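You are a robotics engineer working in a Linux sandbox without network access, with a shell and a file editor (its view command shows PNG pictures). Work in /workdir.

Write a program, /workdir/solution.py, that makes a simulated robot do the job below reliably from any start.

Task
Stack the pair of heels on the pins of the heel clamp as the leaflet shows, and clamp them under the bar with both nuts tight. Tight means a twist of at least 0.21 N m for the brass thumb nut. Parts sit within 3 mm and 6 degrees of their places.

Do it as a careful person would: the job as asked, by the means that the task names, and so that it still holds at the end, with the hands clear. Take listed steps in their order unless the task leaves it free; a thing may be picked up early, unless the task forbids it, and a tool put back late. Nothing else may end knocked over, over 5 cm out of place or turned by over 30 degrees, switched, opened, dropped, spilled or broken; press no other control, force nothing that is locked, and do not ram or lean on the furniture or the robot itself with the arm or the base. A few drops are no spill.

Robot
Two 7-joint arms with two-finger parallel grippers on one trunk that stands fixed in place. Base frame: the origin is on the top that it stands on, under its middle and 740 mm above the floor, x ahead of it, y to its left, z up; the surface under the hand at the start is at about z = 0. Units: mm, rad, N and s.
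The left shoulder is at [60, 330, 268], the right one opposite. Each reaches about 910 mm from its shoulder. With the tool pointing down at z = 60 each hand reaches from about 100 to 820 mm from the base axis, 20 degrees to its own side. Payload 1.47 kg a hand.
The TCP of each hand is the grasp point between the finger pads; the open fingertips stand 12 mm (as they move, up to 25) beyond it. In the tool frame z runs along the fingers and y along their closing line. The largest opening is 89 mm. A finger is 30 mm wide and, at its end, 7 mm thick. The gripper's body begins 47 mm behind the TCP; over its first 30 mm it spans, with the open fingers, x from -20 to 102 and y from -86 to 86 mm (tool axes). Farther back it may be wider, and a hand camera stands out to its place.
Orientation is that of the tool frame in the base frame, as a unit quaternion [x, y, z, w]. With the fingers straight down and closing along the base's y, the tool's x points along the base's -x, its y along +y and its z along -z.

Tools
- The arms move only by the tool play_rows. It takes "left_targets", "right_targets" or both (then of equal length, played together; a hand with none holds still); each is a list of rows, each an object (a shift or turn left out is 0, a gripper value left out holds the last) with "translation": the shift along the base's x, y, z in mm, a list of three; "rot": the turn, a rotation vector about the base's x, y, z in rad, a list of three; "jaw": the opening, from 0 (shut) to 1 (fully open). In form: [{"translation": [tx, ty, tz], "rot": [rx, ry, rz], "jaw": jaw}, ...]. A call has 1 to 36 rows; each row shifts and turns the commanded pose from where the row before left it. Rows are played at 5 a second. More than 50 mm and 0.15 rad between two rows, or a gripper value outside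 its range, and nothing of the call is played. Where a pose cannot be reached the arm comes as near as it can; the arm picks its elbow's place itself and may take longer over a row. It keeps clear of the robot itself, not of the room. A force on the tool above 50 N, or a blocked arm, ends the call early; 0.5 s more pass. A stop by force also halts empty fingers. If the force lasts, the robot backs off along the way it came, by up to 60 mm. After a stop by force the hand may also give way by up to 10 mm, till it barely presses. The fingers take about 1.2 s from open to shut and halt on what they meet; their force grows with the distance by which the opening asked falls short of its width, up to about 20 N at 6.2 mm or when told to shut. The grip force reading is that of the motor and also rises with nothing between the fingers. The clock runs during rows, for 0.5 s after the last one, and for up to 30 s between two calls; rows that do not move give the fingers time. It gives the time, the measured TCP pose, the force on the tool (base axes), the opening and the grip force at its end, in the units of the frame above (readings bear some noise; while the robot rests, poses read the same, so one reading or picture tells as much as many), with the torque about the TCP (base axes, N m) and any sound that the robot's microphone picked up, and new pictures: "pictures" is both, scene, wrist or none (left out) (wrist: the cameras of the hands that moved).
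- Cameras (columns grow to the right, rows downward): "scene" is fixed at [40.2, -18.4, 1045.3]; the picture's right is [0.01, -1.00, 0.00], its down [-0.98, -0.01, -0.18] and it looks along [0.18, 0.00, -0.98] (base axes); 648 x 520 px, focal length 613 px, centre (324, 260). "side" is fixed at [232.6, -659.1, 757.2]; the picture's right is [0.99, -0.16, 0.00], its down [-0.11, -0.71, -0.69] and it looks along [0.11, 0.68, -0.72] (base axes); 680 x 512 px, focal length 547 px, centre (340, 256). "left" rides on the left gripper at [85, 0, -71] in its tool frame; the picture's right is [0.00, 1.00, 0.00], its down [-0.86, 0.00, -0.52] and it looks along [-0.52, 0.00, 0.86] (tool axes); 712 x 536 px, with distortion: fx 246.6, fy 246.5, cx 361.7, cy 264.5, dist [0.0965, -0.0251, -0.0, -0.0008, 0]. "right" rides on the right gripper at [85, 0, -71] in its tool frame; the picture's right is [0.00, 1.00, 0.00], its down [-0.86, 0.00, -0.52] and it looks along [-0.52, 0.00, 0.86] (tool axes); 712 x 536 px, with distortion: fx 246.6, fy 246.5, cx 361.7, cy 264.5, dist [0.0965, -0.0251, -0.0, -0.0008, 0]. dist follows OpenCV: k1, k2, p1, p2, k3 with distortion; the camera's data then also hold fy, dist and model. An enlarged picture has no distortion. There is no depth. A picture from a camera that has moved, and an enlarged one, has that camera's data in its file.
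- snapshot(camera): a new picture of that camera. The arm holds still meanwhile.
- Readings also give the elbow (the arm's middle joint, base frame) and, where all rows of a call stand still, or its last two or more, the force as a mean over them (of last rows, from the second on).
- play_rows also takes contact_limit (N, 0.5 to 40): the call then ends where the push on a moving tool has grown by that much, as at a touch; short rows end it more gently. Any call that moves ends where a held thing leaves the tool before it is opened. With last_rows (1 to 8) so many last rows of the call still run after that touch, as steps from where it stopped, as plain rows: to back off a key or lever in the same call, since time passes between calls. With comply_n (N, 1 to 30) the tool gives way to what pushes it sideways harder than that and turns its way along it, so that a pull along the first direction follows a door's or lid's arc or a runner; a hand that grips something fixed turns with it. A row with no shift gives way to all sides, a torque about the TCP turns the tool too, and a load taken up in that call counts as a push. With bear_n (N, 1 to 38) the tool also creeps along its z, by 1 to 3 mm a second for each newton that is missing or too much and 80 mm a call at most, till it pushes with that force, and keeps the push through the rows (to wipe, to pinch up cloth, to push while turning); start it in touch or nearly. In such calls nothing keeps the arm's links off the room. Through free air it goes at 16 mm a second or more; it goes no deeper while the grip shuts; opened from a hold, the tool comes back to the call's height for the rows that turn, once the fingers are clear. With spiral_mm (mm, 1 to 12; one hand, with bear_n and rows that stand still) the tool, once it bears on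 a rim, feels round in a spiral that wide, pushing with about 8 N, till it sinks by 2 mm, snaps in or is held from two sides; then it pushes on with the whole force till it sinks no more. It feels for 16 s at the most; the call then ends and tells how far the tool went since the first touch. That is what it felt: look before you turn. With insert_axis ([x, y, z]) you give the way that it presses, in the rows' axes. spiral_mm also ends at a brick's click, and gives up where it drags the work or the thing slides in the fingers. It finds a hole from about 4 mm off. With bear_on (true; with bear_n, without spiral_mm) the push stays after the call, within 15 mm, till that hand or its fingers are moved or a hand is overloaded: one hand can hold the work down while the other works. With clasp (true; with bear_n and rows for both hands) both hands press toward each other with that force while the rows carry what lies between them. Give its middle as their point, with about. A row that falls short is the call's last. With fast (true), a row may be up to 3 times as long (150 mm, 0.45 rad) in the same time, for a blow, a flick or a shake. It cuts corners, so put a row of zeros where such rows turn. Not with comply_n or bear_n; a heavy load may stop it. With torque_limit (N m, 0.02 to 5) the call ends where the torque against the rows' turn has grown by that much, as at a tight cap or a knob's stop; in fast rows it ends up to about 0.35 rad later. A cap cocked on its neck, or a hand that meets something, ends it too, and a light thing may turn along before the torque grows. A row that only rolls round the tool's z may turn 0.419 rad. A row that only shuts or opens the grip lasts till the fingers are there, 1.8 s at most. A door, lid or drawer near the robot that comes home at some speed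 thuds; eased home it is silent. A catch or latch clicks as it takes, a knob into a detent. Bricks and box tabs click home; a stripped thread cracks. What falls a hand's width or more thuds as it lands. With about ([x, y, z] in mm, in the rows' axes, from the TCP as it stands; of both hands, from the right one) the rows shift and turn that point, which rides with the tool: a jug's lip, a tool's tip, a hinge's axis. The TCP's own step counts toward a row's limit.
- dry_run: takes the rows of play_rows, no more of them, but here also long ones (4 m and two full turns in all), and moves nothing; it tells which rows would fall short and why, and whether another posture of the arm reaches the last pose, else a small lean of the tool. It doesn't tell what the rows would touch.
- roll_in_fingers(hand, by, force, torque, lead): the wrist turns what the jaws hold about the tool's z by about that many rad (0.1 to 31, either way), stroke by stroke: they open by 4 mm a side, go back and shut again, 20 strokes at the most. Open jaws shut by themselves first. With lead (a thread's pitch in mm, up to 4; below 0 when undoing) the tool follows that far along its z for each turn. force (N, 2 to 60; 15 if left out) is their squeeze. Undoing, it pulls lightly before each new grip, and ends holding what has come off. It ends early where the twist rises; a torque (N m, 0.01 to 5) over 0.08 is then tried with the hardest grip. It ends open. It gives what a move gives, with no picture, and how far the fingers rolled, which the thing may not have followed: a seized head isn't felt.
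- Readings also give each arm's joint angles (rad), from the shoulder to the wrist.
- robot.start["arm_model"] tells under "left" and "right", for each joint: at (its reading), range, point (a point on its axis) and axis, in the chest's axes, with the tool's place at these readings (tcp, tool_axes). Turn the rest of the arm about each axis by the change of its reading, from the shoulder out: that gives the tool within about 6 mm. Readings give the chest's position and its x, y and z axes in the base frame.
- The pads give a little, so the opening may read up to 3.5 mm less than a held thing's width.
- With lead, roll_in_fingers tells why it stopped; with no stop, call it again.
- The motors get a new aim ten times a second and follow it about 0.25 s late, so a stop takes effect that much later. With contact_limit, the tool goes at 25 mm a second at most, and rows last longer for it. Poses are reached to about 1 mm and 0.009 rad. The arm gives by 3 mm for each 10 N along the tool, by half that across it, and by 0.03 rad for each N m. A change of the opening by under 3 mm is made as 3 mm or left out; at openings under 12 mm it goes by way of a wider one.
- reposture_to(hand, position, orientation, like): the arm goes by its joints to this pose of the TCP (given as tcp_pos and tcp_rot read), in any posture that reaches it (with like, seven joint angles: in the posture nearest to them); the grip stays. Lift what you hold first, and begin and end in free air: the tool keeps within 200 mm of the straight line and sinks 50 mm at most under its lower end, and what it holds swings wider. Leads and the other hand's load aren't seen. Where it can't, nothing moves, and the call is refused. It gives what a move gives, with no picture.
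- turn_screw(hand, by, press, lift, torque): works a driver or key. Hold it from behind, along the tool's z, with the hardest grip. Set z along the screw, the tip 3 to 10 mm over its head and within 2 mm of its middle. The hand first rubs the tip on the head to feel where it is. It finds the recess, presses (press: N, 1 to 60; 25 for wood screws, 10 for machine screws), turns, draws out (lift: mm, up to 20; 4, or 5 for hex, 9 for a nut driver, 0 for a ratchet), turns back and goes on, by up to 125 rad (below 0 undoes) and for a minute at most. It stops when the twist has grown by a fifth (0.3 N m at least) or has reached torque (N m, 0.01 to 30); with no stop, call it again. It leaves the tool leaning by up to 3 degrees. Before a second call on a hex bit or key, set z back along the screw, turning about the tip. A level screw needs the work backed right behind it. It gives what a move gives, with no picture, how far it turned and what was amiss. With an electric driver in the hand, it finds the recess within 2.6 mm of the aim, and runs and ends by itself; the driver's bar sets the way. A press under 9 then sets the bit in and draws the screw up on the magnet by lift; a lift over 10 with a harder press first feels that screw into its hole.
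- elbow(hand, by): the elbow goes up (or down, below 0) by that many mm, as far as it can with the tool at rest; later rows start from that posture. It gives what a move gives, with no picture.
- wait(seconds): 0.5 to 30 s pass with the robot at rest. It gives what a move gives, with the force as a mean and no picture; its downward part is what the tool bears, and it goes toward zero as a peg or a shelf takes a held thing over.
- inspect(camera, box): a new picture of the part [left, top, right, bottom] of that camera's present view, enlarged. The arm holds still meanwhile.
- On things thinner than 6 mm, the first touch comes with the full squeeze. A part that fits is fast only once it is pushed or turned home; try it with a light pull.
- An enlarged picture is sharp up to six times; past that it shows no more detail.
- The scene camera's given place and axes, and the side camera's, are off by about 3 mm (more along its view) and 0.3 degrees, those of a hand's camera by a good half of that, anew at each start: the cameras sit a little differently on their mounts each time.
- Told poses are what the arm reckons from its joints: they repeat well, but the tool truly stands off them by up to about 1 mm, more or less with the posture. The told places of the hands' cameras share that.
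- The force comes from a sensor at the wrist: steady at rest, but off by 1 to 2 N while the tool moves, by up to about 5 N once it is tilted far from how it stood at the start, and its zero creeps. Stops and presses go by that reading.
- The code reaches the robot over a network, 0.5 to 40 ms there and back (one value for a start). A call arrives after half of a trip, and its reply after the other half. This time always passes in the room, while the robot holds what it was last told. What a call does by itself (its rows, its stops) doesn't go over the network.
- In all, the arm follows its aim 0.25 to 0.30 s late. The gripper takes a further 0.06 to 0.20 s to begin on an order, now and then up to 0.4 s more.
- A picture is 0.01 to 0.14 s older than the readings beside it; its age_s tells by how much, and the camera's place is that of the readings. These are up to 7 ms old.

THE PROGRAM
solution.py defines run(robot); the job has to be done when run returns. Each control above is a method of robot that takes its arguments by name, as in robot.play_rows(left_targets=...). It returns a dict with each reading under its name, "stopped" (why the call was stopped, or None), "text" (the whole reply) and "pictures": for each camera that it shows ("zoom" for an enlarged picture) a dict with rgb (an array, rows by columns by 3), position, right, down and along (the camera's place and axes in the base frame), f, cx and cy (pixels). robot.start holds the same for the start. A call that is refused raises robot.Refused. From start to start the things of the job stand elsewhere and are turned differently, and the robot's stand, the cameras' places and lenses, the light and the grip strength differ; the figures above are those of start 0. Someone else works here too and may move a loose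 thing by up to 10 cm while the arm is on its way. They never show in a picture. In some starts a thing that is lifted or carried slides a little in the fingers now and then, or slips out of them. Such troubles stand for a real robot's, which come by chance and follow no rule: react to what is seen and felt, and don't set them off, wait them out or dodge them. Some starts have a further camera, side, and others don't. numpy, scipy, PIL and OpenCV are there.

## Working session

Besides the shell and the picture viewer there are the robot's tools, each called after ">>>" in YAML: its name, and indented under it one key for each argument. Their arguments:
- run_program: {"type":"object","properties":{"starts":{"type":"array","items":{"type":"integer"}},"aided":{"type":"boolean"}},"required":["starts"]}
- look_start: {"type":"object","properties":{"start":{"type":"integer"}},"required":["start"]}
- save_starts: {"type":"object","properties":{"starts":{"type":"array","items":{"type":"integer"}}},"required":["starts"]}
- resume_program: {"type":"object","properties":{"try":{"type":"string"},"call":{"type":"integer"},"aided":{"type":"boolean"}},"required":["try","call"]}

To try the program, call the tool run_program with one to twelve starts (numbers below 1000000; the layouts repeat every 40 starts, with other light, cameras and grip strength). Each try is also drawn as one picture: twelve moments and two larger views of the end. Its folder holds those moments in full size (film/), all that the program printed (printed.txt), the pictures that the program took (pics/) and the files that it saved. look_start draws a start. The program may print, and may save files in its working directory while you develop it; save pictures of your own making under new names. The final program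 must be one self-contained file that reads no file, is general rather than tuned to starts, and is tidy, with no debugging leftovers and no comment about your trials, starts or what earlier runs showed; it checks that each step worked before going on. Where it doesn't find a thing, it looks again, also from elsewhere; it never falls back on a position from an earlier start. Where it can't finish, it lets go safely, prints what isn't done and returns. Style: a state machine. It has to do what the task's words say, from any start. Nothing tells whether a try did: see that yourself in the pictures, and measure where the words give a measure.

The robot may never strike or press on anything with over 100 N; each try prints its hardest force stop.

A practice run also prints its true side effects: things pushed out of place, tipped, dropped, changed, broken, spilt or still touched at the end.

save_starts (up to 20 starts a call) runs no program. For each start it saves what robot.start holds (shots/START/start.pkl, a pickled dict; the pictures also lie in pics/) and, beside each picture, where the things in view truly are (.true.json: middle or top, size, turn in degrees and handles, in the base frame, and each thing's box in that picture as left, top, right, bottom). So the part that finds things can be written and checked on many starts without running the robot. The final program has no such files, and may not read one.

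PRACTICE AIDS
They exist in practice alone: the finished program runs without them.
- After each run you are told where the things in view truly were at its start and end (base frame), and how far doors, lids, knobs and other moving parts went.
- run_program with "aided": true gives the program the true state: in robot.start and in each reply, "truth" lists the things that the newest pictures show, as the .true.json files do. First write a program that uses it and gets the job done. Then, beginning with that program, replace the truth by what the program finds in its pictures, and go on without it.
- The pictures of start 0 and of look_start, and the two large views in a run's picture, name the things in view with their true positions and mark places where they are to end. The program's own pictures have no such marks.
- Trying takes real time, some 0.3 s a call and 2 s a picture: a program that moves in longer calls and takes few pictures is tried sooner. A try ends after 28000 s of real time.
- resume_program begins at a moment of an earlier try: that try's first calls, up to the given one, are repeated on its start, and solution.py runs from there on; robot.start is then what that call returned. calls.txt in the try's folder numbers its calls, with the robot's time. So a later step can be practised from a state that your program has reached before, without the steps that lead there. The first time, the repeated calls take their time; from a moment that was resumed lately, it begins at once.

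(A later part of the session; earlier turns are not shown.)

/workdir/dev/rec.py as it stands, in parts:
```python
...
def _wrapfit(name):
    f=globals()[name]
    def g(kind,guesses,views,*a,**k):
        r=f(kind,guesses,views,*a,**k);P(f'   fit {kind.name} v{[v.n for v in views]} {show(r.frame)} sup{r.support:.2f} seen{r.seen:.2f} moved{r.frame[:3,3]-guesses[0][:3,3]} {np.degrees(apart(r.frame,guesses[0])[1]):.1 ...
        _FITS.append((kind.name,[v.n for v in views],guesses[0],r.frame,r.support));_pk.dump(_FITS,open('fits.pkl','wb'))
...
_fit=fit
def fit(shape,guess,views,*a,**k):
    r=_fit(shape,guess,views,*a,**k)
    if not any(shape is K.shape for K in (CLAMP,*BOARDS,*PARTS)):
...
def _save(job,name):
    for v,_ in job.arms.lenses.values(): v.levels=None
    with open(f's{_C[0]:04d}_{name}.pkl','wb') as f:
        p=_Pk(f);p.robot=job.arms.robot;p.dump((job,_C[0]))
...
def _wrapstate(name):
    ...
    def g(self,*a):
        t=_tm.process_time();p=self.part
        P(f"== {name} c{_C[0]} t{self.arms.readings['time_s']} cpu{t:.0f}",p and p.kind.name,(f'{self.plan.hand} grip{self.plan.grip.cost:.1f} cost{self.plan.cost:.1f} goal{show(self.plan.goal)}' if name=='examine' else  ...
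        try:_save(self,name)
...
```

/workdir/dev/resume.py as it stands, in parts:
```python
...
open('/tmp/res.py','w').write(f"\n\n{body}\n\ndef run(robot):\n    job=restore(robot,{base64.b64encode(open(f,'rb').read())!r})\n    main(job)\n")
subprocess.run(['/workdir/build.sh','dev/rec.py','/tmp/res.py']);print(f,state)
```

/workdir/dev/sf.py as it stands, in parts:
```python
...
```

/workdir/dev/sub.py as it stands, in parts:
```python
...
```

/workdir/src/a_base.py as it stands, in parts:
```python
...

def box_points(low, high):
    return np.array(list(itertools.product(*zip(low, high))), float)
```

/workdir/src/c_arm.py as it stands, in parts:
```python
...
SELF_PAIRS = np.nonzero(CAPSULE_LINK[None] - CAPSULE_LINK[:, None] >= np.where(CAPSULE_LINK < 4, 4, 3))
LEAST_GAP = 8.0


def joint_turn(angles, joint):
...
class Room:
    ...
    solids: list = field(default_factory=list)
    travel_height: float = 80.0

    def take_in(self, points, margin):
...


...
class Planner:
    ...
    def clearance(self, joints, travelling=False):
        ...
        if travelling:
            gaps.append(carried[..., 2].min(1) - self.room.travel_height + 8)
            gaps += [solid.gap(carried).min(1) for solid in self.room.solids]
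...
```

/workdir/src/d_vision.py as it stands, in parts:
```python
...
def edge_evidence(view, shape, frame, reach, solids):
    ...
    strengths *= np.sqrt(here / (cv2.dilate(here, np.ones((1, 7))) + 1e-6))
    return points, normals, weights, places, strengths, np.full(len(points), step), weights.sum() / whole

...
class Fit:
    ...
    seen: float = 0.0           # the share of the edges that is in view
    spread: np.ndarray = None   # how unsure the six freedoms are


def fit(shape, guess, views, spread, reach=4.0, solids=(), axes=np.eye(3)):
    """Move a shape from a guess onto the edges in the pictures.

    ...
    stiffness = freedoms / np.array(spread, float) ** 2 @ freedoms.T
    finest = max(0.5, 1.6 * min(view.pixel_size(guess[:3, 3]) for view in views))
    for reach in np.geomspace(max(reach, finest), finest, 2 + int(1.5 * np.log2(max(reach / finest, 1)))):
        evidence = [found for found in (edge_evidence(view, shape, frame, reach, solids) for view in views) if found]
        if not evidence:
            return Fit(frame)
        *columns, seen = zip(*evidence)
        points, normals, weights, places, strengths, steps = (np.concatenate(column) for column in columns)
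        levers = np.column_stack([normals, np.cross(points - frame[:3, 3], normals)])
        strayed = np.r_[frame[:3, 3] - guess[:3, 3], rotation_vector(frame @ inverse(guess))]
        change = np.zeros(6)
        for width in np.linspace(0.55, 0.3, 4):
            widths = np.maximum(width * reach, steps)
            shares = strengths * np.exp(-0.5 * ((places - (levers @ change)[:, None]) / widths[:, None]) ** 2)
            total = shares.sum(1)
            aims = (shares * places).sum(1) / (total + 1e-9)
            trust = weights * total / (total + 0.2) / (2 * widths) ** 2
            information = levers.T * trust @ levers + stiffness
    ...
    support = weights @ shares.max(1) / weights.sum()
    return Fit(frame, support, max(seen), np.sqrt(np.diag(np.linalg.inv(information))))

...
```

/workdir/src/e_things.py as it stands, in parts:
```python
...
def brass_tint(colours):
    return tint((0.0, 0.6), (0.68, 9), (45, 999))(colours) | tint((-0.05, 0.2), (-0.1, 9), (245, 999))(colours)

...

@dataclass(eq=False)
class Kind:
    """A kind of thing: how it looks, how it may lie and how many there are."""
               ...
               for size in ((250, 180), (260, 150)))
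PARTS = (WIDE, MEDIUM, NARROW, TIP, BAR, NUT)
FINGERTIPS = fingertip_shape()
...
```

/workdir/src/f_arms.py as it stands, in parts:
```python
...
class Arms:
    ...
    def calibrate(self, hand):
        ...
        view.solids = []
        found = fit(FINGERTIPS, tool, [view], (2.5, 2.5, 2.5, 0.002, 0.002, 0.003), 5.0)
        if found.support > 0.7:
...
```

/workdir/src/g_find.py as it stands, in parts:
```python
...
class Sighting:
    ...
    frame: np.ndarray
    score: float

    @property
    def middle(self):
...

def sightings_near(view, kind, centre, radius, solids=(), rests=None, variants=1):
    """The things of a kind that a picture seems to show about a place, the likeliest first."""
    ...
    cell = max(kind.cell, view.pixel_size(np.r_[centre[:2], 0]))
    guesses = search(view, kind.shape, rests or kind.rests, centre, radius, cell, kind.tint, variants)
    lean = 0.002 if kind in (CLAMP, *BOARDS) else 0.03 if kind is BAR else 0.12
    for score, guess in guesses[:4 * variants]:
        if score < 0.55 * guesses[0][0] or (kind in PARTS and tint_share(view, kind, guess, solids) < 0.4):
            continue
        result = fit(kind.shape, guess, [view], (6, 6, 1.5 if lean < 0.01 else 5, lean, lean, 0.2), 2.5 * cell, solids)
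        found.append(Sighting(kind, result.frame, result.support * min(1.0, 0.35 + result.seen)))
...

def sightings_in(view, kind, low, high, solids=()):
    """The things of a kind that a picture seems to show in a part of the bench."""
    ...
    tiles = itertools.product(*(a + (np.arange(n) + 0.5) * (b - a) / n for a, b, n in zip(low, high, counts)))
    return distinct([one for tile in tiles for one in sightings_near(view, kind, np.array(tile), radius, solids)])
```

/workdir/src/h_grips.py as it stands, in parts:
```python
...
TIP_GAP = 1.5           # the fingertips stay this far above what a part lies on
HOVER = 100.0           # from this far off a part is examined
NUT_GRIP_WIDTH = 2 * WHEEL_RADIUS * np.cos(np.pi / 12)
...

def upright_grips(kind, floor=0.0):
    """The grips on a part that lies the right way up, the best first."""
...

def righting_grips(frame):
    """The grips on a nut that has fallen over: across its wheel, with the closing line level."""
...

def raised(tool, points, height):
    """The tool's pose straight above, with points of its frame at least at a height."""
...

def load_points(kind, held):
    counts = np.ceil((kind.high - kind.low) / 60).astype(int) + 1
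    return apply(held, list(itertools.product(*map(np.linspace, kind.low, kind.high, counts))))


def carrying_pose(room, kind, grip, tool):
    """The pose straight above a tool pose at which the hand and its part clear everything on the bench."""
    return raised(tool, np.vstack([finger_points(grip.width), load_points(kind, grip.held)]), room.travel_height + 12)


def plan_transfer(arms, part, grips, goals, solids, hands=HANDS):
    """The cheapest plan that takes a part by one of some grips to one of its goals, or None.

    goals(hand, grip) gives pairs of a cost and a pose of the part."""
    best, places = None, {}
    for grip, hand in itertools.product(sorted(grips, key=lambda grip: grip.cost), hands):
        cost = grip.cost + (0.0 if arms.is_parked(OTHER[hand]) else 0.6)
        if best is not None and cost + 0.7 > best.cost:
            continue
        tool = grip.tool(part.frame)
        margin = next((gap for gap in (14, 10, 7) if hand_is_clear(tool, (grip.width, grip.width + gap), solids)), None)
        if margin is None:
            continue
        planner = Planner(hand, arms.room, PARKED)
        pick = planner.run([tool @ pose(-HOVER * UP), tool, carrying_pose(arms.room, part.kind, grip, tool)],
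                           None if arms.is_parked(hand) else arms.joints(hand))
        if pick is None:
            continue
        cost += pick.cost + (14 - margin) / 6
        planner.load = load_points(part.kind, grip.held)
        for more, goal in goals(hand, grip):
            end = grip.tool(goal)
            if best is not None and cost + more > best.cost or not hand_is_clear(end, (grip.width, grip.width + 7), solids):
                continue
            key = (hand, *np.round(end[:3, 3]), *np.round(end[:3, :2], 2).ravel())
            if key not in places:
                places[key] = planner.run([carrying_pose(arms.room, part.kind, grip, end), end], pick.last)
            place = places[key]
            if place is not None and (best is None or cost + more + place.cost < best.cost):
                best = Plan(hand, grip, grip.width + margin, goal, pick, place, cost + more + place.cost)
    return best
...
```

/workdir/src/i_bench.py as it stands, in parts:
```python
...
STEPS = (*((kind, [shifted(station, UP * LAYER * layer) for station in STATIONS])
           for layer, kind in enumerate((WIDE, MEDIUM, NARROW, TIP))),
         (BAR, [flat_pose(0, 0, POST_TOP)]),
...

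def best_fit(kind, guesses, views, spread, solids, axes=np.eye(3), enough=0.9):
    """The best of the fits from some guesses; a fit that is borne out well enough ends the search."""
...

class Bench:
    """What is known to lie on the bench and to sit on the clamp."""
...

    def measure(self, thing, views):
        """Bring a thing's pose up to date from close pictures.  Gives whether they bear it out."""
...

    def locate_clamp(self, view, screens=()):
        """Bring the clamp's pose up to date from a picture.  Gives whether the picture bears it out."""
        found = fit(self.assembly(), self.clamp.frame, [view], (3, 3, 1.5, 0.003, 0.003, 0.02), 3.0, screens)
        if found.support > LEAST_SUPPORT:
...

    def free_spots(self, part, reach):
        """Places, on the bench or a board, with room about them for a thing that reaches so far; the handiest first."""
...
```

```bash
cd /workdir
python3 - <<'EOF'
import sys;sys.path.insert(0,'dev')
from sub import sub
s=open('src/h_grips.py').read()
a=s.index('def upright_grips');b=s.index('def righting_grips')
s=s[:a]+'''def upright_grips(kind, floor=0.0, steep=False):
    """The grips on a part that lies the right way up, the best first; steep ones serve only to move it aside."""
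    if kind is NUT:
        lines = [(WHEEL_MIDDLE, heading, NUT_GRIP_WIDTH, 0.0) for heading in (np.arange(12) + 0.5) * np.pi / 6]
        stances = ((0.2, 0, 1.2), (0.35, 2, 2.2), (0.5, 4, 3.5))
    elif kind is BAR:
        offsets = ((8, 0.0), (25, 1.5), (-15, 2.0)) + steep * ((55, 3.0), (-55, 3.0), (80, 4.0), (-80, 4.0), (105, 5.0), (-105, 5.0))
        lines = [((side * offset, 0, BAR_HEIGHT / 2), heading, BAR_WIDTH, cost)
                 for heading, side in ((0, 1), (np.pi, -1)) for offset, cost in offsets]
        stances = ((0.17, 0, 1.5), (0.35, 0, 3.0))
    else:
        length, width = (kind.high - kind.low)[1::-1]
        lines = [((0, kind.middle[1], LAYER / 2), heading, length, 0.0) for heading in (0, np.pi)]
        lines += [((0, -2, LAYER / 2), heading, width, 0.7) for heading in (np.pi / 2, -np.pi / 2)]
        stances = ((0, 7, 0.9), (0.17, 5, 1.5), (0.35, 7, 3.0)) + steep * ((0.5, 9, 4.0), (0.65, 10, 5.0), (0.8, 10, 6.0))
    stances = [(0, 0, 0.0)] + [(way * lean, way * slide, cost) for way in (1, -1) for lean, slide, cost in stances]
    grips = [grip_at(middle, heading, lean, slide, width, cost + more, floor=floor)
             for middle, heading, width, cost in lines for lean, slide, more in stances]
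    return sorted(grips, key=lambda grip: grip.cost)


'''+s[b:]
a=s.index('def raised(');b=s.index('@dataclass\nclass Stroke')
s=s[:a]+'''def load_points(kind, held):
    counts = np.ceil((kind.high - kind.low) / 60).astype(int) + 1
    return apply(held, list(itertools.product(*map(np.linspace, kind.low, kind.high, counts))))


def carrying_pose(kind, grip, tool):
    """The pose straight above a tool pose at which the hand and its part clear everything on the bench."""
    points = apply(tool, np.vstack([finger_points(grip.width), load_points(kind, grip.held)]))
    return shifted(tool, UP * max(TRAVEL_HEIGHT + 12 - points[:, 2].min(), 20.0))


def departure(kind, grip, tool):
    """The poses by which a hand leaves with a part: up off what it lies on, then back along the fingers."""
    lifted = shifted(tool, UP * 10)
    return [lifted, lifted @ pose(UP * (carrying_pose(kind, grip, tool) - lifted)[2, 3] / tool[2, 2])]


def levelled(frame, about):
    """A frame turned upright by the shortest way."""
    return turned(frame, unit(np.cross(frame[:3, 2], UP)) * tilt_of(frame), about)


def resting_goals(part, grip, spots):
    """Costs and poses for setting a part down upright, or nearly so, on one of some spots."""
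    goals = []
    level = grip.tool(levelled(part.frame, part.middle))
    lean = np.arccos(np.clip(-level[2, 2], -1, 1))
    for turn, tilt in itertools.product((0, 0.8, -0.8, 1.6, -1.6, np.pi), (0.0, 0.2, 0.4, 0.55)):
        if tilt == 0 or (tilt < lean and part.kind is NUT):
            tool = turned(level, unit(np.cross(UP, level[:3, 2])) * tilt, part.middle)
            tool = turned(tool, UP * turn, part.middle)
            frame = tool @ grip.held
            lowest = min(part.kind.shape.corners(frame)[:, 2].min(), apply(tool, finger_points(grip.width))[:, 2].min() - 1)
            foot = np.r_[apply(frame, part.kind.middle)[:2], lowest]
            goals += [(cost + abs(turn) / 4 + 6 * tilt, shifted(frame, spot - foot)) for cost, spot in spots]
    return sorted(goals, key=lambda goal: goal[0])


@dataclass
class Placing:
    """How a hand brings a part that it holds down to a goal."""
    goal: np.ndarray
    run: Run
    cost: float


def plan_placing(room, hand, kind, grip, goals, solids, near, budget=np.inf):
    """The cheapest way to one of some goals (pairs of a cost and a pose of the part), or None."""
    planner, best = Planner(hand, room, PARKED, load_points(kind, grip.held)), None
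    for cost, goal in goals:
        tool = grip.tool(goal)
        if cost + 0.4 < budget and hand_is_clear(tool, (grip.width, grip.width + RELEASE), solids):
            run = planner.run([carrying_pose(kind, grip, tool), tool], near)
            if run is not None and cost + run.cost < budget:
                best, budget = Placing(goal, run, cost + run.cost), min(cost + run.cost, cost + 1.2)
    return best


@dataclass
class Plan:
    """How a hand takes up a part so that it can bring it to a goal."""
    hand: str
    grip: Grip
    opening: float
    run: Run
    cost: float


def plan_transfer(arms, part, grips, goals, solids):
    """The cheapest plan that takes a part by one of some grips to one of goals(grip), or None."""
    best = None
    for grip, hand in itertools.product(sorted(grips, key=lambda grip: grip.cost), HANDS):
        cost = grip.cost + (0.0 if arms.is_parked(OTHER[hand]) else 0.6)
        budget = np.inf if best is None else best.cost
        if cost + 0.9 > budget or any(np.allclose(grip.held, held, atol=0.5) for by, held in part.failed_grips if by == hand):
            continue
        tool = grip.tool(part.frame)
        margin = next((gap for gap in (14, 10, 7) if hand_is_clear(tool, (grip.width, grip.width + gap), solids)), None)
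        if margin is None:
            continue
        run = Planner(hand, arms.room, PARKED).run([tool @ pose(-HOVER * UP), tool, *departure(part.kind, grip, tool)],
                                                   None if arms.is_parked(hand) else arms.joints(hand))
        if run is None:
            continue
        cost += run.cost + (14 - margin) / 6
        placing = plan_placing(arms.room, hand, part.kind, grip, goals(grip), solids, run.last, budget - cost)
        if placing is not None:
            best = Plan(hand, grip, grip.width + margin, run, cost + placing.cost)
    return best


'''+s[b:]
s=s.replace("HOVER = 100.0 ","RELEASE = 8.0           # the fingers open by this much to let go\nHOVER = 100.0 ")
s=s.replace("any(np.allclose(grip.held, held, atol=0.5) for by, held in part.failed_grips if by == hand)","any(by == hand and is_near(grip.held, held, 2.0, 0.08) for by, held in part.failed_grips)")
open('src/h_grips.py','w').write(s)
sub('src/a_base.py','def box_points','''def is_near(one, two, distance, angle):
    return all(np.less(apart(one, two), (distance, angle)))


def box_points''')
sub('src/c_arm.py','    travel_height: float = 80.0\n','')
sub('src/c_arm.py','self.room.travel_height','TRAVEL_HEIGHT')
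sub('src/c_arm.py','LEAST_GAP = 8.0\n','LEAST_GAP = 8.0\nTRAVEL_HEIGHT = 84.0    # fingers and loads travel above everything on the bench\n')
sub('src/f_arms.py','self.room.travel_height','TRAVEL_HEIGHT')
sub('src/g_find.py','    score: float\n','    score: float\n    failed_grips: list = field(default_factory=list)\n')
sub('src/g_find.py','''def sightings_near(view, kind, centre, radius, solids=(), rests=None, variants=1):''','''def sightings_near(view, kind, centre, radius, solids=(), height=0.0):''')
sub('src/g_find.py','''search(view, kind.shape, rests or kind.rests, centre, radius, cell, kind.tint, variants)''','''search(view, kind.shape, [shifted(rest, UP * height) for rest in kind.rests], centre, radius, cell, kind.tint)''')
sub('src/g_find.py','guesses[:4 * variants]','guesses[:4]')
sub('src/g_find.py','def sightings_in(view, kind, low, high, solids=()):','def sightings_in(view, kind, low, high, solids=(), heights=(0.0,)):')
sub('src/g_find.py','''    return distinct([one for tile in tiles for one in sightings_near(view, kind, np.array(tile), radius, solids)])''','''    return distinct([one for tile, height in itertools.product(tiles, heights)
                     for one in sightings_near(view, kind, np.array(tile), radius, solids, height)])''')
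sub('src/e_things.py',"tint((-0.05, 0.2), (-0.1, 9), (245, 999))(colours)","tint((-0.08, 0.2), (0.2, 9), (190, 999))(colours) | (colours[..., 0] > 241)")
sub('src/e_things.py',"PARTS = (WIDE, MEDIUM, NARROW, TIP, BAR, NUT)","HEELS = (WIDE, MEDIUM, NARROW, TIP)\nPARTS = (*HEELS, BAR, NUT)")
b='src/i_bench.py'
sub(b,'enumerate((WIDE, MEDIUM, NARROW, TIP))','enumerate(HEELS)')
s=open(b).read()
a=s.index('def best_fit');c=s.index('class Bench')
s=s[:a]+'''def turned_like(kind, frame, model):
    """Of the poses in which a thing looks the same, the one that is turned most like a model."""
    period = {BAR: np.pi, NUT: np.pi / 6}.get(kind, 2 * np.pi)
    turn = yaw_of(inverse(frame) @ model)
    return frame @ flat_pose(0, 0, 0, turn - wrap(turn, period))


def best_fit(kind, guesses, view, spread, solids, axes=np.eye(3), enough=0.9):
    """The best of the fits from some guesses; a fit that is borne out well enough ends the search."""
    best = Fit(guesses[0])
    for guess in guesses:
        found = fit(kind.shape, guess, view, spread, 5.0, solids, axes)
        found = fit(kind.shape, found.frame, view, spread, 2.0, solids, axes)
        best = max(best, found, key=lambda one: one.support)
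        if best.support > enough:
            break
    return best


def measured(thing, view, solids):
    """A fit of a thing that lies about where it was sighted, level or propped up on something."""
    kind, frame, middle = thing.kind, thing.frame, thing.middle
    if kind not in PARTS:
        return best_fit(kind, [frame], view, (8, 8, 1.5, 0.004, 0.004, 0.05), solids)
    if kind is NUT:
        rests = [shifted(rest, UP * (middle[2] - 15)) for rest in kind.rests]
        guesses = [guess for _, guess in search(view, kind.shape, rests, middle, 14, 0.8, None, 8)[:8]]
    else:
        tilts = [side * 0.1 * frame[:3, 1] for side in (1, -1)] if kind is BAR else np.c_[circle(0.22, count=6), np.zeros(6)]
        guesses = [turned(levelled(frame, middle), tilt, middle) for tilt in (np.zeros(3), *tilts)]
    return best_fit(kind, [frame] + guesses, view, (6, 6, 6, 0.15, 0.15, 0.15), solids)


'''+s[c:]
a=s.index('    def measure(self');c=s.index('    def locate_clamp')
s=s[:a]+'''    def measure(self, camera, thing):
        """Bring a thing's pose up to date from a close picture.  Gives whether the picture bears it out."""
        view = self.arms.look(camera, surroundings(thing.kind, thing.frame, 15))
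        screens = self.screens(thing)
        found = measured(thing, view, screens)
        if found.support < LEAST_SUPPORT or found.seen < 0.4:
            return False
        if thing.kind in HEELS and tint_share(view, thing.kind, found.frame, screens) < 0.4:
            return False
        thing.frame, thing.score = turned_like(thing.kind, found.frame, thing.frame), found.support
        return True

    def scan(self, camera, low, high, kinds=(CLAMP, *BOARDS, *PARTS), heights=(0.0,)):
        """Look over a part of the bench for missing things, and then closely at each that seems to be there."""
        view = self.arms.look(camera, box_points((*low, 0), (*high, 0)))
        for kind in filter(self.missing, kinds):
            least = 0.55 if kind in BOARDS else 0.42
            for one in sightings_in(view, kind, low, high, self.screens(), heights)[:kind.count + 2]:
                if self.missing(kind) and one.score > least and self.is_new(one):
                    if self.measure(camera, one) and self.is_new(one):
                        self.things.append(one)
        self.arms.room.take_in(np.array([thing.middle for thing in self.things] + [np.zeros(3)]), 200.0)

    def overlook(self, place, height, headings):
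        """Bring a hand's camera over a place, from the first heading that allows it.  Gives that hand, or None."""
        arms = self.arms
        hands = [hand for hand in HANDS if arms.loads[hand] is not None] or HANDS
        for back, heading in itertools.product((0, 70, 140), headings):
            tool = pointing_down((*place + back * np.array([np.cos(heading), np.sin(heading)]), height), heading)
            runs = {hand: arms.planner(hand).run([tool], arms.joints(hand)) for hand in hands}
            costs = {hand: run.cost + 0.5 * arms.is_parked(hand) for hand, run in runs.items() if run}
            if costs:
                hand = min(costs, key=costs.get)
                arms.go(hand, runs[hand].first)
                return hand
        return None

    def survey(self, offsets=(-290, 0, 290), x=320.0, headings=(0.0, 0.6, -0.6)):
        """Bring a camera over one stretch of the bench after another; yields the camera and the stretch."""
        for y in self.middle + np.array(offsets):
            hand = self.overlook(np.array([x, y]), 300.0, headings)
            if hand is not None:
                yield hand, (x - 270, y - 200), (x + 180, y + 200)

    def outlooks(self, place):
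        """Like survey: first about a place, if one is given, and then over all the bench from other sides."""
        if place is not None:
            for turn in (0.0, 1.3, -1.3):
                hand = self.overlook(place, 230.0, turn + np.array([0.0, 0.5, -0.5]))
                if hand is not None:
                    yield hand, place - 150, place + 150
        yield from self.survey((150, -150, -450, 400), 260.0)
        for hand in HANDS:
            if self.arms.loads[hand] is None:
                self.arms.park(hand)
        for camera, y, x in itertools.product(sorted(set(self.arms.lenses) - set(HANDS)), (-300, 0, 300, -600), (350, 50)):
            yield camera, (x - 150, self.middle + y - 150), (x + 150, self.middle + y + 150)
        yield from self.survey((-290, 0, 290), 300.0, (1.2, -1.2, 0.6, -0.6))

'''+s[c:]
s=s.replace('self.clamp.frame, [view],','self.clamp.frame, view,')
s=s.replace('''    def free_spots(self, part, reach):
        """Places, on the bench or a board, with room about them for a thing that reaches so far; the handiest first."""
''','''    def free_spots(self, part):
        """Costs and places, on the bench or on a board, with room about them for a part."""
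''').replace('reach + 45','part.kind.radius + 45').replace('''        return [(costs[k], spots[k]) for k in np.argsort(costs) if room[k] > reach + 22]''','''        chosen = []
        for k in np.argsort(costs):
            if room[k] > part.kind.radius + 22 and all(norm(spots[k] - spot) > 70 for _, spot in chosen):
                chosen.append((costs[k], spots[k]))
        return chosen[:3]''')
open(b,'w').write(s)
v='src/d_vision.py'
sub(v,'def fit(shape, guess, views,','def fit(shape, guess, view,')
sub(v,'edges in the pictures.','edges in a picture.')
sub(v,'1.6 * min(view.pixel_size(guess[:3, 3]) for view in views))','1.6 * view.pixel_size(guess[:3, 3]))')
sub(v,'''        evidence = [found for found in (edge_evidence(view, shape, frame, reach, solids) for view in views) if found]
        if not evidence:
            return Fit(frame)
        *columns, seen = zip(*evidence)
        points, normals, weights, places, strengths, steps = (np.concatenate(column) for column in columns)
''','''        evidence = edge_evidence(view, shape, frame, reach, solids)
        if evidence is None:
            return Fit(frame)
        points, normals, weights, places, strengths, step, seen = evidence
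''')
sub(v,'''        for width in np.linspace(0.55, 0.3, 4):
            widths = np.maximum(width * reach, steps)
''','''        for width in np.maximum(np.linspace(0.55, 0.3, 4) * reach, step):
''')
sub(v,'/ widths[:, None]) ** 2)','/ width) ** 2)');sub(v,'(2 * widths) ** 2','(2 * width) ** 2')
sub(v,'''    return Fit(frame, support, max(seen), np.sqrt(np.diag(np.linalg.inv(information))))''','''    return Fit(frame, support, seen)''')
sub(v,'''    spread: np.ndarray = None   # how unsure the six freedoms are\n''','')
sub(v,'np.full(len(points), step), weights','step, weights')
sub('src/g_find.py','guess, [view],','guess, view,');sub('src/f_arms.py','tool, [view],','tool, view,')
r='dev/rec.py';s=open(r).read().replace('def g(kind,guesses,views,*a,**k):\n        r=f(kind,guesses,views,*a,**k);','def g(kind,guesses,view,*a,**k):\n        r=f(kind,guesses,view,*a,**k);views=[view];').replace('def fit(shape,guess,views,*a,**k):\n    r=_fit(shape,guess,views,*a,**k)','def fit(shape,guess,view,*a,**k):\n    r=_fit(shape,guess,view,*a,**k);views=[view]').replace(" goal{show(self.plan.goal)}'","{\" ASIDE\"*self.aside}'").replace("{self.plan.hand} grip{self.plan.grip.cost:.1f}","{self.plan.hand} grip{self.plan.grip.cost:.1f}")
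s=s.replace("for v,_ in job.arms.lenses.values(): v.levels=None","for v,_ in job.arms.lenses.values(): v.levels=None\n    job.arms.readings.pop('pictures',None)")
open(r,'w').write(s)
EOF
cat > src/j_job.py <<'EOF'


# --------------------------------------------------------------------------- the job

READY = 38.0            # from this far off a part is seen a last time before it is gripped
NEAR = 5.0              # from this far over the pins or studs a held part is lined up
MOST_SETBACKS = 10      # on the way to one seat


class Impasse(Exception):
    """The job cannot be finished."""


def entry_height(kind):
    """The height over the clamp's foot at which a part meets the pins or studs."""
    return STUD_TOP if kind in (BAR, NUT) else PIN_TOP


class Job:
    """The state machine.  Each state is a method that gives the next state, or raises a Setback."""

    def __init__(self, robot):
        self.arms = Arms(robot)
        self.bench = Bench(self.arms)
        self.part = None        # the sighting of the part in work
        self.plan = None        # how it is taken up
        self.grip = None        # how it is held; None while the hands are empty
        self.placing = None     # where it is bound for
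        self.seat = None        # that place in the clamp's frame
        self.aside = False      # whether it is only to be moved to a handier place
        self.sought = None      # a missing kind of thing, and where to look first
        self.setbacks = 0

    @property
    def hand(self):
        return self.plan.hand

    def run(self, state=None):
        state = state or self.prepare
        while state is not None:
            try:
                state = state()
            except Setback as setback:
                print(f"Setback: {setback}.")
                self.setbacks += 1
                state = self.recover if self.setbacks <= MOST_SETBACKS else None
            except Impasse as impasse:
                print(f"Impasse: {impasse}.")
                return

    # ----- finding things

    def prepare(self):
        """Find the leaflet, so as to keep clear of it, and how the hands' cameras sit."""
        arms = self.arms
        leaflet = find_leaflet([arms.viewed(*shot) for shot in arms.robot.start["pictures"].items()])
        if leaflet is None:
            arms.room.solids = [leaflet_solid(390.0, 0.0, 900.0)]
        else:
            arms.room.solids = [leaflet_solid(*leaflet[0])]
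            self.bench.middle = leaflet[0][1]
        for hand in HANDS:
            arms.calibrate(hand)
        return self.survey

    def survey(self):
        for outlook in self.bench.survey():
            self.bench.scan(*outlook)
        return self.choose

    def lose(self, thing, place):
        """Forget where a thing was, and have it searched for about a place."""
        if thing in self.bench.things:
            self.bench.things.remove(thing)
        self.sought = thing.kind, place[:2]

    def search(self):
        (kind, place), self.sought = self.sought, None
        missing = self.bench.missing(kind)
        for count, outlook in enumerate(self.bench.outlooks(place)):
            self.bench.scan(*outlook, (kind,), (0.0, 22.0, 45.0) if count and kind is not CLAMP else (0.0,))
            if self.bench.missing(kind) < missing:
                return self.choose if self.grip is None else self.carry
        raise Impasse(f"a {kind.name} cannot be found")

    # ----- taking up a part

    def seat_goals(self):
        kind, seats = self.bench.next_step()
        turns = {BAR: np.pi * np.arange(2), NUT: np.pi / 6 * np.arange(12)}.get(kind, [0.0])
        return [(0.0, self.bench.clamp.frame @ seat @ flat_pose(0, 0, 0, yaw)) for seat in seats for yaw in turns]

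    def choose(self):
        """Decide which part goes on next, and how."""
        bench = self.bench
        kind, seats = bench.next_step()
        if kind is None or kind is NUT:
            return None
        if bench.missing(CLAMP) or not bench.sighted(kind):
            self.sought = CLAMP if bench.missing(CLAMP) else kind, None
            return self.search
        parts = bench.sighted(kind)[::-1]
        for part, seat in itertools.product(parts, seats):
            if is_near(turned_like(kind, part.frame, bench.clamp.frame), bench.clamp.frame @ seat, 2.2, 0.07):
                bench.things.remove(part)
                bench.mounted.append((kind, seat))
                self.setbacks = 0
                return self.choose
        for self.aside, self.part in itertools.product((False, True), parts):
            self.plan = self.plan_aside() if self.aside else self.plan_mounting()
            if self.plan is not None:
                return self.examine
        raise Impasse(f"no hand can take up a {kind.name}")

    def plan_mounting(self):
        part, goals = self.part, self.seat_goals()
        if tilt_of(part.frame) > MOST_TILT:
            return None
        return plan_transfer(self.arms, part, upright_grips(part.kind), lambda grip: goals, self.bench.solids(part))

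    def plan_aside(self):
        part, spots = self.part, self.bench.free_spots(self.part)
        fallen = part.kind is NUT and tilt_of(part.frame) > MOST_TILT
        grips = righting_grips(part.frame) if fallen else upright_grips(part.kind, steep=True)
        return plan_transfer(self.arms, part, grips, lambda grip: resting_goals(part, grip, spots), self.bench.solids(part))

    def examine(self):
        """Come up to the part, and see on the way that it still lies as planned."""
        arms, part, plan = self.arms, self.part, self.plan
        planned = part.frame
        arms.go(plan.hand, plan.run.first)
        arms.grip(plan.hand, plan.opening)
        for distance in (HOVER, READY):
            if distance < HOVER:
                arms.move(plan.hand, plan.grip.tool(part.frame) @ pose(-distance * UP))
            if not self.bench.measure(plan.hand, part):
                self.lose(part, part.middle)
                raise Setback(f"the {part.kind.name} is not where it was")
            if not is_near(part.frame, planned, 6.0, 0.1):
                part.failed_grips.clear()
                raise Setback(f"the {part.kind.name} does not lie as it seemed to")
        return self.grasp

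    def holds(self):
        return -6 < self.arms.opening(self.hand) - self.grip.width < 4

    def grasp(self):
        arms, part, hand, grip = self.arms, self.part, self.hand, self.plan.grip
        tool = grip.tool(part.frame)
        leaving = departure(part.kind, grip, tool)
        part.failed_grips.append((hand, grip.held))
        if not arms.reaches(hand, [tool] + leaving):
            raise Setback(f"the {hand} hand does not reach the {part.kind.name}")
        arms.move(hand, tool @ pose((4 - READY) * UP))
        if arms.feel(hand, tool, 5.0, 3.0) > 2.5:
            raise Setback(f"something is in the fingers' way at the {part.kind.name}")
        arms.grip(hand, 0.0)
        self.grip = grip
        if not self.holds():
            self.grip = None
            arms.grip(hand, self.plan.opening)
            raise Setback(f"the fingers missed the {part.kind.name}")
        self.bench.things.remove(part)
        arms.loads[hand] = load_points(part.kind, grip.held)
        for target in leaving:
            arms.move(hand, target, 12.0)
        return self.carry

    # ----- carrying and mounting it

    def carry(self):
        """Take the part over an open seat, or over a free spot where that cannot be."""
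        arms, bench, part = self.arms, self.bench, self.part
        if not self.holds():
            raise Setback(f"the {part.kind.name} has slipped out of the fingers")
        for self.aside in (self.aside, True):
            goals = resting_goals(part, self.grip, bench.free_spots(part)) if self.aside else self.seat_goals()
            self.placing = plan_placing(arms.room, self.hand, part.kind, self.grip, goals, bench.solids(), arms.joints(self.hand))
            if self.placing is not None:
                arms.go(self.hand, self.placing.run.first)
                return self.set_down if self.aside else self.align
        raise Impasse(f"there is no place for the {part.kind.name}")

    def see_load(self):
        """Find how the part sits in the fingers.  Gives whether the picture bears that out."""
        arms, kind, grip = self.arms, self.part.kind, self.grip
        if not self.holds():
            raise Setback(f"the {kind.name} has slipped out of the fingers")
        tool = arms.tool(self.hand)
        view = arms.look(self.hand, surroundings(kind, tool @ grip.held, 10))
        pivot = pose(UP * (tip_depth(grip.width) - 3))
        guesses = [tool @ pivot @ pose((x, 0, 0), rotation((0, turn, 0))) @ inverse(pivot) @ grip.held
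                   for turn in (0, 0.25, -0.25) for x in (0, 7, -7)]
        found = best_fit(kind, guesses, view, (5, 0.7, 4, 0.05, 0.15, 0.05), (), tool[:3, :3], 0.8)
        if found.support > LEAST_SUPPORT:
            self.grip = Grip(inverse(tool) @ found.frame, grip.width, grip.cost)
            arms.loads[self.hand] = load_points(kind, self.grip.held)
        self.part.frame = tool @ self.grip.held
        return found.support > LEAST_SUPPORT

    def let_go(self):
        """Open the fingers, and leave the part as a loose one where it is now."""
        arms, part = self.arms, self.part
        part.frame = arms.tool(self.hand) @ self.grip.held
        arms.grip(self.hand, self.grip.width + RELEASE)
        self.grip = arms.loads[self.hand] = None
        part.failed_grips.clear()
        self.bench.things.append(part)
        arms.rise(self.hand)

    def set_down(self):
        arms, hand, planned = self.arms, self.hand, self.grip
        self.see_load()
        if not is_near(self.grip.held, planned.held, 3.0, 0.1):
            return self.carry
        tool = planned.tool(self.placing.goal)
        arms.feel(hand, shifted(tool, UP * 20), 6.0, 5.0)
        if arms.feel(hand, shifted(tool, -UP), 4.0) > 7:
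            raise Setback(f"something is in the way of the {self.part.kind.name}")
        self.let_go()
        self.part.frame = levelled(self.part.frame, self.part.middle)
        self.setbacks += 1
        return self.check

    def seated_tool(self, height=0.0):
        """The tool's pose with the part over its seat."""
        seat = turned_like(self.part.kind, self.bench.clamp.frame @ self.seat, self.placing.goal)
        return self.grip.tool(shifted(seat, UP * height))

    def align(self):
        """Line the part up just over the pins or studs, by pictures of both."""
        arms, bench, kind, hand = self.arms, self.bench, self.part.kind, self.hand
        self.seat = min(bench.next_step()[1], key=lambda seat: apart(bench.clamp.frame @ seat, self.placing.goal)[0])
        for _ in range(5):
            if not self.see_load():
                self.aside = True
                raise Setback(f"the {kind.name} cannot be made out in the fingers")
            view = arms.look(hand, surroundings(CLAMP, bench.clamp.frame, 5))
            if not bench.locate_clamp(view, self.part.solids()):
                self.lose(bench.clamp, bench.clamp.middle)
                raise Setback("the clamp is not where it was")
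            target, end = self.seated_tool(entry_height(kind) - self.seat[2, 3] + NEAR), self.seated_tool()
            if not hand_is_clear(end, (self.grip.width,), bench.solids()) or not arms.reaches(hand, [target, end]):
                self.aside = True
                raise Setback(f"the {kind.name} cannot be put on as it is held")
            if is_near(arms.tool(hand), target, 2.0, 0.02):
                return self.insert
            if not is_near(arms.tool(hand)[[0, 1, 3, 3]] + np.diag([0, 0, 0, 0]) if False else shifted(arms.tool(hand), UP * (target - arms.tool(hand))[2, 3]), target, 5.0, 0.05):
                arms.move(hand, carrying_pose(kind, self.grip, end), 15.0)
            arms.move(hand, target, 15.0)
        raise Setback(f"the {kind.name} does not line up")

    def insert(self):
        arms, kind, hand = self.arms, self.part.kind, self.hand
        arms.move(hand, self.seated_tool(entry_height(kind) - self.seat[2, 3] + 3))
        arms.feel(hand, self.seated_tool(-1.5), 9.0, 1.5)
        if (arms.tool(hand) - self.seated_tool())[2, 3] > 1.8:
            raise Setback(f"the {kind.name} did not go down to its seat")
        self.let_go()
        return self.check

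    def check(self):
        """See where the part has come to lie."""
        if not self.bench.measure(self.hand, self.part):
            self.lose(self.part, self.part.middle)
            raise Setback(f"the {self.part.kind.name} is not where it was let go")
        return self.choose

    # ----- when things go wrong

    def recover(self):
        """Get the hands clear of the work, and go on from what they hold."""
        arms = self.arms
        if self.grip is not None and not self.holds():
            self.grip = arms.loads[self.hand] = None
            self.lose(self.part, arms.tool(self.hand)[:3, 3])
            arms.rise(self.hand)
            arms.grip(self.hand, FULL_OPENING)
        for hand in HANDS:
            arms.rise(hand)
        if self.sought is not None:
            return self.search
        return self.choose if self.grip is None else self.carry
EOF
python3 - <<'EOF'
import sys;sys.path.insert(0,'dev')
from sub import sub
sub('src/j_job.py',"arms.tool(hand)[[0, 1, 3, 3]] + np.diag([0, 0, 0, 0]) if False else ","")
sub('src/h_grips.py',"HOVER = 100.0 ","MOST_TILT = 0.45        # a part that leans more has to be set upright first\nHOVER = 100.0 ")
EOF
./build.sh dev/rec.py src/z_run.py
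cat > dev/t8.py <<'EOF'
from tw import *
class R: Refused=Exception
def truthframe(k,F,t,boards):
    """rough true pose; tilted parts lean on the nearest board edge"""
    if not t['tilt']: return F
    mid=np.array(t['centre']);tl=np.radians(t['tilt'])
    b=min(boards,key=lambda b:norm(b.middle-mid));loc=apply(inverse(b.frame),mid)[:2];g=np.abs(loc)-b.kind.high[:2];ax=g.argmax();out=b.frame[:3,ax]*np.sign(loc[ax])
    G=turned(F,np.cross(UP,out)*tl,apply(F,k.middle));return shifted(G,UP*(0.2-k.shape.corners(G)[:,2].min())) if k is not BAR else shifted(F,UP*(8-F[2,3]))
def setup(s):
    W,X=world(s);r=R();r.start=load(f'shots/{s}/start.pkl');J=Job(r);A=J.arms;B=J.bench
    t=[t for n,F,t in X if 'leaf' in n][0];A.room.solids=[leaflet_solid(t['centre'][0]-96.5,t['centre'][1])];B.middle=t['centre'][1]
    for h in HANDS:A.readings[h+'_joint angles']=PARKED
    A.room.take_in(np.array([F[:3,3] for k,F,t in W]),200)
    boards=[Sighting(BOARDS[0 if 'lift' in n else 1],F@flat_pose(0,0,0,np.pi/2),1) for n,F,t in X if 'board' in n]
    B.things=boards+[Sighting(k,truthframe(k,F,t,boards),1) for k,F,t in W];return J
if __name__=='__main__':
  for s in (map(int,sys.argv[2:]) if len(sys.argv)>2 else range(int(sys.argv[1]),40,2)):
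    J=setup(s);B=J.bench;A=J.arms;L=f'{s}';t0=time.time()
    for _ in range(16):
        kind,seats=B.next_step()
        if kind is None or not B.sighted(kind):break
        for J.aside,J.part in itertools.product((False,True),B.sighted(kind)):
            J.plan=J.plan_aside() if J.aside else J.plan_mounting()
            if J.plan:break
        p=J.plan
        if not p: L+=f' NONE({kind.name}{J.part.middle.round()})';B.things.remove(J.part);B.mounted.append((kind,seats[0]));continue
        B.things.remove(J.part)
        pl=plan_placing(A.room,p.hand,kind,p.grip,resting_goals(J.part,p.grip,B.free_spots(J.part)) if J.aside else J.seat_goals(),B.solids(),p.run.last)
        L+=f' {p.hand[0]}{p.grip.cost:.1f}/{p.cost:.1f}'
        if J.aside: L+=f'ASIDE{J.part.middle[:2].round()}>{show(pl.goal).round()}';J.part.frame=levelled(pl.goal,apply(pl.goal,kind.middle));B.things.append(J.part)
        else: B.mounted.append((kind,min(seats,key=lambda seat: apart(B.clamp.frame@seat,pl.goal)[0])))
    print(L,f'({time.time()-t0:.0f}s)',flush=True)
EOF
(python3 dev/t8.py 0 > /tmp/a0.txt 2>&1 & python3 dev/t8.py 1 > /tmp/a1.txt 2>&1; wait); sort -n /tmp/a0.txt /tmp/a1.txt
```

```text
0 r0.0/0.6 l0.0/1.1 l0.0/0.8 r0.7/1.6 l0.0/0.7 r0.7/3.2 l0.0/1.3 l0.0/0.8 r0.0/0.2 r0.0/0.2 l0.0/0.8 (9s)
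1 r0.0/0.5 r0.7/2.9ASIDE[173.   6.]>[ 317. -337.    0.  -93.    0.] l1.5/2.6 l0.0/1.4 l0.0/0.5 l0.0/0.3 l0.0/0.5 r0.0/2.0 r0.7/2.2 r1.5/2.1 r0.0/0.4 r0.0/1.1 (27s)
2 l0.0/1.2 l0.7/3.2ASIDE[ 165. -227.]>[299.  45.   0. -23.   0.] r0.0/0.4 l0.0/1.0 r0.0/0.5 l0.0/0.3 r0.0/0.5 r0.0/0.6 r0.0/1.5 r0.0/0.5 r1.2/1.4 r0.0/2.7 (27s)
3 l0.0/0.3 l0.0/0.7 l0.0/0.9 l0.0/0.3 l0.0/0.6 l0.0/0.8 l1.5/2.9 r0.7/2.1 r0.0/0.7 r0.0/0.3 r0.0/0.6 (9s)
4 l0.0/1.9 r0.0/0.8ASIDE[377.  36.]>[ 342. -227.    0.  153.    0.] l0.0/0.0ASIDE[ 340. -230.]>[ 342. -227.    0.  153.    0.] l0.0/0.0ASIDE[ 340. -230.]>[ 342. -227.    0.  153.    0.] l0.0/0.0ASIDE[ 340. -230.]>[ 342. -227.    0.  153.    0.] l0.0/0.0ASIDE[ 340. -230.]>[ 342. -227.    0.  153.    0.] l0.0/0.0ASIDE[ 340. -230.]>[ 342. -227.    0.  153.    0.] l0.0/0.0ASIDE[ 340. -230.]>[ 342. -227.    0.  153.    0.] l0.0/0.0ASIDE[ 340. -230.]>[ 342. -227.    0.  153.    0.] l0.0/0.0ASIDE[ 340. -230.]>[ 342. -227.    0.  153.    0.] l0.0/0.0ASIDE[ 340. -230.]>[ 342. -227.    0.  153.    0.] l0.0/0.0ASIDE[ 340. -230.]>[ 342. -227.    0.  153.    0.] l0.0/0.0ASIDE[ 340. -230.]>[ 342. -227.    0.  153.    0.] l0.0/0.0ASIDE[ 340. -230.]>[ 342. -227.    0.  153.    0.] l0.0/0.0ASIDE[ 340. -230.]>[ 342. -227.    0.  153.    0.] l0.0/0.0ASIDE[ 340. -230.]>[ 342. -227.    0.  153.    0.] (90s)
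5 l0.0/0.2 l0.0/0.2 l0.0/1.5 l0.0/0.6 l0.0/0.4 l0.0/0.8 r0.0/1.6 r0.0/1.5 r0.0/1.1 r0.0/0.2 r2.2/3.0 (19s)
6 r0.0/0.8 l0.0/0.5 l0.0/1.7 l1.5/1.9 l0.0/0.7 l2.2/5.1 l2.2/3.7 l0.0/0.4 l0.0/0.3 r1.2/1.6 l0.0/0.6 (9s)
7 r0.0/0.7 l0.0/0.7 l0.0/1.4 l0.0/0.7 l0.0/0.7 r0.7/1.6 l0.0/0.6 l0.0/0.4 NONE(bar[ 373. -325.    5.]) l0.0/0.4 r0.0/0.2 (7s)
8 l0.0/1.8 l0.0/0.2 l0.0/0.4 l0.0/0.2 l0.0/0.2 l0.0/0.2 r0.9/3.0 r0.0/1.6 r0.0/1.7 r0.0/0.5 r0.5/0.9ASIDE[ 343. -397.]>[ 340. -395.    5. -122.    0.] r0.0/1.5 (14s)
9 l0.0/0.4 l1.5/2.0 l0.0/1.1 r0.0/0.8 l0.0/0.3 r3.7/4.6 r0.0/2.9 r0.0/1.4 r0.0/0.5 r0.0/0.1 NONE(thumb nut[ 444. -592.   14.]) (7s)
10 l0.0/0.3 r3.7/5.8ASIDE[150.  26.]>[ 360. -113.    0.    3.    0.] l0.0/0.8 l0.0/0.2 l0.0/0.3 l0.0/0.1 l0.0/0.5 r0.0/1.8 r0.0/1.5 r0.0/0.6 r0.0/0.2 r0.0/0.6 (17s)
11 r0.0/0.4 l0.0/0.3 l0.0/1.0 l0.0/0.4 l0.0/0.6 l0.0/0.3 r0.9/1.9 r5.7/7.6ASIDE[ 156. -396.]>[ 300. -319.    0.   48.    0.] l0.0/0.6 r0.0/0.6 r1.2/2.6 r0.0/1.4 (19s)
12 l0.9/2.5 r0.0/0.4 l0.0/1.0 r0.0/0.5 l0.0/0.5 r0.9/2.6 r0.7/2.4 r1.5/2.1 r0.0/0.7 r0.0/0.1 r0.0/1.3 (17s)
13 l0.0/0.4 l3.0/4.3 l0.0/0.8 r0.7/2.0 l0.0/0.5 l0.0/1.8 r0.0/2.0 r0.7/2.5 r0.0/1.4 r0.0/0.5 NONE(thumb nut[ 445. -600.   14.]) (19s)
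14 l0.0/0.7 r3.7/7.3ASIDE[147.  -1.]>[ 360. -294.    0.    6.    0.] r0.0/0.9 l0.0/0.1 l0.0/0.2 l0.0/0.2 r0.0/0.9 l3.0/3.9 r1.5/2.6 r0.0/1.7 r0.0/0.2 r0.0/2.1 (38s)
15 l0.0/0.2 l0.0/0.7 l0.0/0.7 l0.0/0.5 l0.0/0.3 l0.0/0.3 l0.0/1.8 r0.0/0.9 r0.0/0.8 r0.0/0.4 r0.0/2.6 (16s)
16 l0.0/0.1 r6.7/11.7ASIDE[108. -23.]>[ 318. -325.    0. -143.    0.] r0.0/0.7 l0.0/0.5 l0.0/0.3 l0.0/0.3 r2.2/3.2 r0.0/3.3 r0.0/1.9 r0.0/1.4 r0.0/0.4 r0.0/2.1 (33s)
17 l0.0/0.3 r2.2/3.0ASIDE[161. 217.]>[342.  79.   0.  38.   0.] l0.0/0.2 l0.0/0.6 l0.0/0.2 l0.0/0.2 r0.7/1.5 l0.0/0.3 l0.0/0.2 r0.0/0.4 l0.0/0.1 r0.0/0.8 (10s)
18 r0.0/0.4 l0.0/1.7 r0.0/1.2 r0.7/1.6 l0.0/0.6 r0.7/1.7 l0.0/0.4 l0.0/1.4 r0.0/0.3 l0.0/0.4 l0.0/0.7 (12s)
19 r0.0/0.3 l0.0/0.4 l0.0/1.5 l0.0/0.4 l0.0/0.3 l0.0/0.3 r0.0/0.4 r4.7/7.5ASIDE[  95. -428.]>[ 260. -460.    8. -158.    0.] r0.0/1.2 r0.0/0.4 r0.0/0.6 NONE(thumb nut[ 401. -384.   14.]) (8s)
20 r0.9/3.0 l0.0/0.5 l0.0/0.5 r0.7/1.8 l0.0/0.7 l0.0/1.4 l1.5/2.8 l0.0/0.2 l0.0/0.2 l0.0/0.3 l0.0/0.7 (11s)
21 l0.0/0.9 l0.0/1.5 r0.0/1.1 r0.0/1.2 l0.0/0.6 r0.7/2.0 l0.0/0.6 l0.0/0.8 l0.0/0.6 l0.0/0.5 l0.0/0.5 (8s)
22 r0.0/0.2 l0.0/1.5 l0.0/0.1 r0.7/1.4 l0.0/0.7 r0.7/3.6 l0.0/0.6 l0.0/1.1 l0.0/0.9 l0.0/0.7 NONE(thumb nut[ 432. -229.   13.]) (8s)
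23 r0.0/0.8 l0.0/0.5 l0.0/0.9 l0.0/0.6 l0.0/0.4 r0.0/0.5 l0.0/1.9 l0.0/0.8 r0.0/0.5 l0.0/0.7 NONE(thumb nut[ 409. -156.   13.]) (7s)
24 r0.0/0.5 l0.0/0.6 l0.0/0.2 r0.0/0.3 l0.0/0.3 r1.5/3.6 l0.0/1.3 l0.0/0.2 r0.0/0.3 l0.0/0.7 l0.0/0.9 (6s)
25 l3.0/3.9 l0.0/0.3 l0.0/0.9 l0.0/0.3 r0.0/0.7 r0.0/1.0 r3.0/5.7 r0.9/2.4 r0.0/0.6 r0.0/0.4 r1.2/2.0 (11s)
26 r0.0/0.4 l0.0/1.1 l0.0/0.5 l0.0/0.8 l0.0/0.7 r0.7/1.9 l0.0/0.4 l0.0/0.6 r0.0/0.3 l0.0/0.3 l0.0/0.5 (10s)
27 l0.0/0.3 l0.0/0.2 l0.0/0.9 l0.0/0.2 l0.0/0.2 l0.0/1.7 r0.0/2.6 r0.0/1.5 r0.0/1.4 r0.0/0.6 r0.0/1.3 (18s)
28 l0.9/1.7 l0.0/0.7 l0.0/1.1 l0.0/0.5 l0.0/0.4 l0.0/0.5 l0.9/1.0 r0.0/1.3 r1.5/2.1 r0.0/0.5 r0.0/1.5 (11s)
29 l0.0/0.4 r0.0/0.3 l0.0/0.9 r0.0/0.5 l0.0/0.3 r0.0/0.5 r1.5/2.7 r1.5/2.0 r0.0/0.4 r0.0/0.2 r0.0/1.4 (12s)
30 r0.0/1.6 l0.0/0.5 r0.0/0.3 l0.0/0.4 l0.0/0.2 r1.5/2.5 l0.0/0.9 l0.0/0.2 r0.0/0.4 r0.0/0.3 l0.0/0.4 (6s)
31 l0.0/0.7 l0.0/1.0 l0.0/0.7 l0.0/0.7 l0.0/0.4 r0.0/0.5 l0.0/1.6 l0.0/0.8 r1.5/2.1 r0.0/0.3 r0.5/5.0ASIDE[ 324. -240.]>[ 320. -313.   15.   -3.   23.] r0.0/0.4 (9s)
32 l3.0/3.8 l0.0/0.2 l0.0/0.8 l0.0/0.3 l0.0/0.3 r0.0/0.3 r3.7/5.8 l1.5/1.8 r0.0/0.6 r0.0/0.4 r0.0/1.6 (24s)
33 l0.0/0.8 l0.0/0.5 l0.0/1.1 l0.0/0.7 l0.0/0.5 l0.0/0.7 r0.7/3.5 l1.5/2.1 r0.0/1.5 r0.0/0.3 r0.0/1.6 (13s)
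34 l0.0/0.8 r0.0/0.9 l0.0/0.3 r0.0/0.4 l0.0/0.4 r0.0/0.4 r0.0/1.8 r0.0/1.5 r0.0/0.7 r0.0/0.3 r0.0/2.9 (29s)
35 l0.0/1.3 r0.9/2.3 r0.0/0.9 l0.7/1.7 r0.0/0.3 r0.0/1.3 r1.5/2.8 r0.0/1.4 r0.0/0.6 r0.0/0.3 r0.0/1.3 (18s)
36 l0.9/2.6 l0.0/0.8 l0.0/0.6 r0.0/0.6 l0.0/0.3 l1.5/2.9 r0.9/3.5 r1.5/2.7 r0.0/0.7 r0.0/0.3 r0.0/1.3 (15s)
37 r0.0/0.7 l0.0/0.3 l0.0/0.5 r0.0/0.3 l0.0/0.5 r0.7/2.3 l0.0/1.8 l0.0/0.6 r0.0/0.4 l0.0/0.5 r1.2/2.9 (9s)
38 l0.0/0.5 l0.0/1.9 l0.0/0.3 l0.0/0.8 l0.0/0.3 l0.0/0.5 r1.5/2.6 r0.7/2.2 r0.0/1.4 r0.0/0.5 r0.5/1.3ASIDE[ 155. -572.]>[ 180. -571.    5. -170.    0.] r0.0/0.7 (14s)
39 l0.0/0.9 r0.0/2.3 l0.0/1.1 r0.0/1.3 l0.0/0.4 r0.7/2.0 r0.0/1.2 r0.0/1.3 r0.0/1.3 r0.0/0.4 r0.0/1.3 (22s)
```

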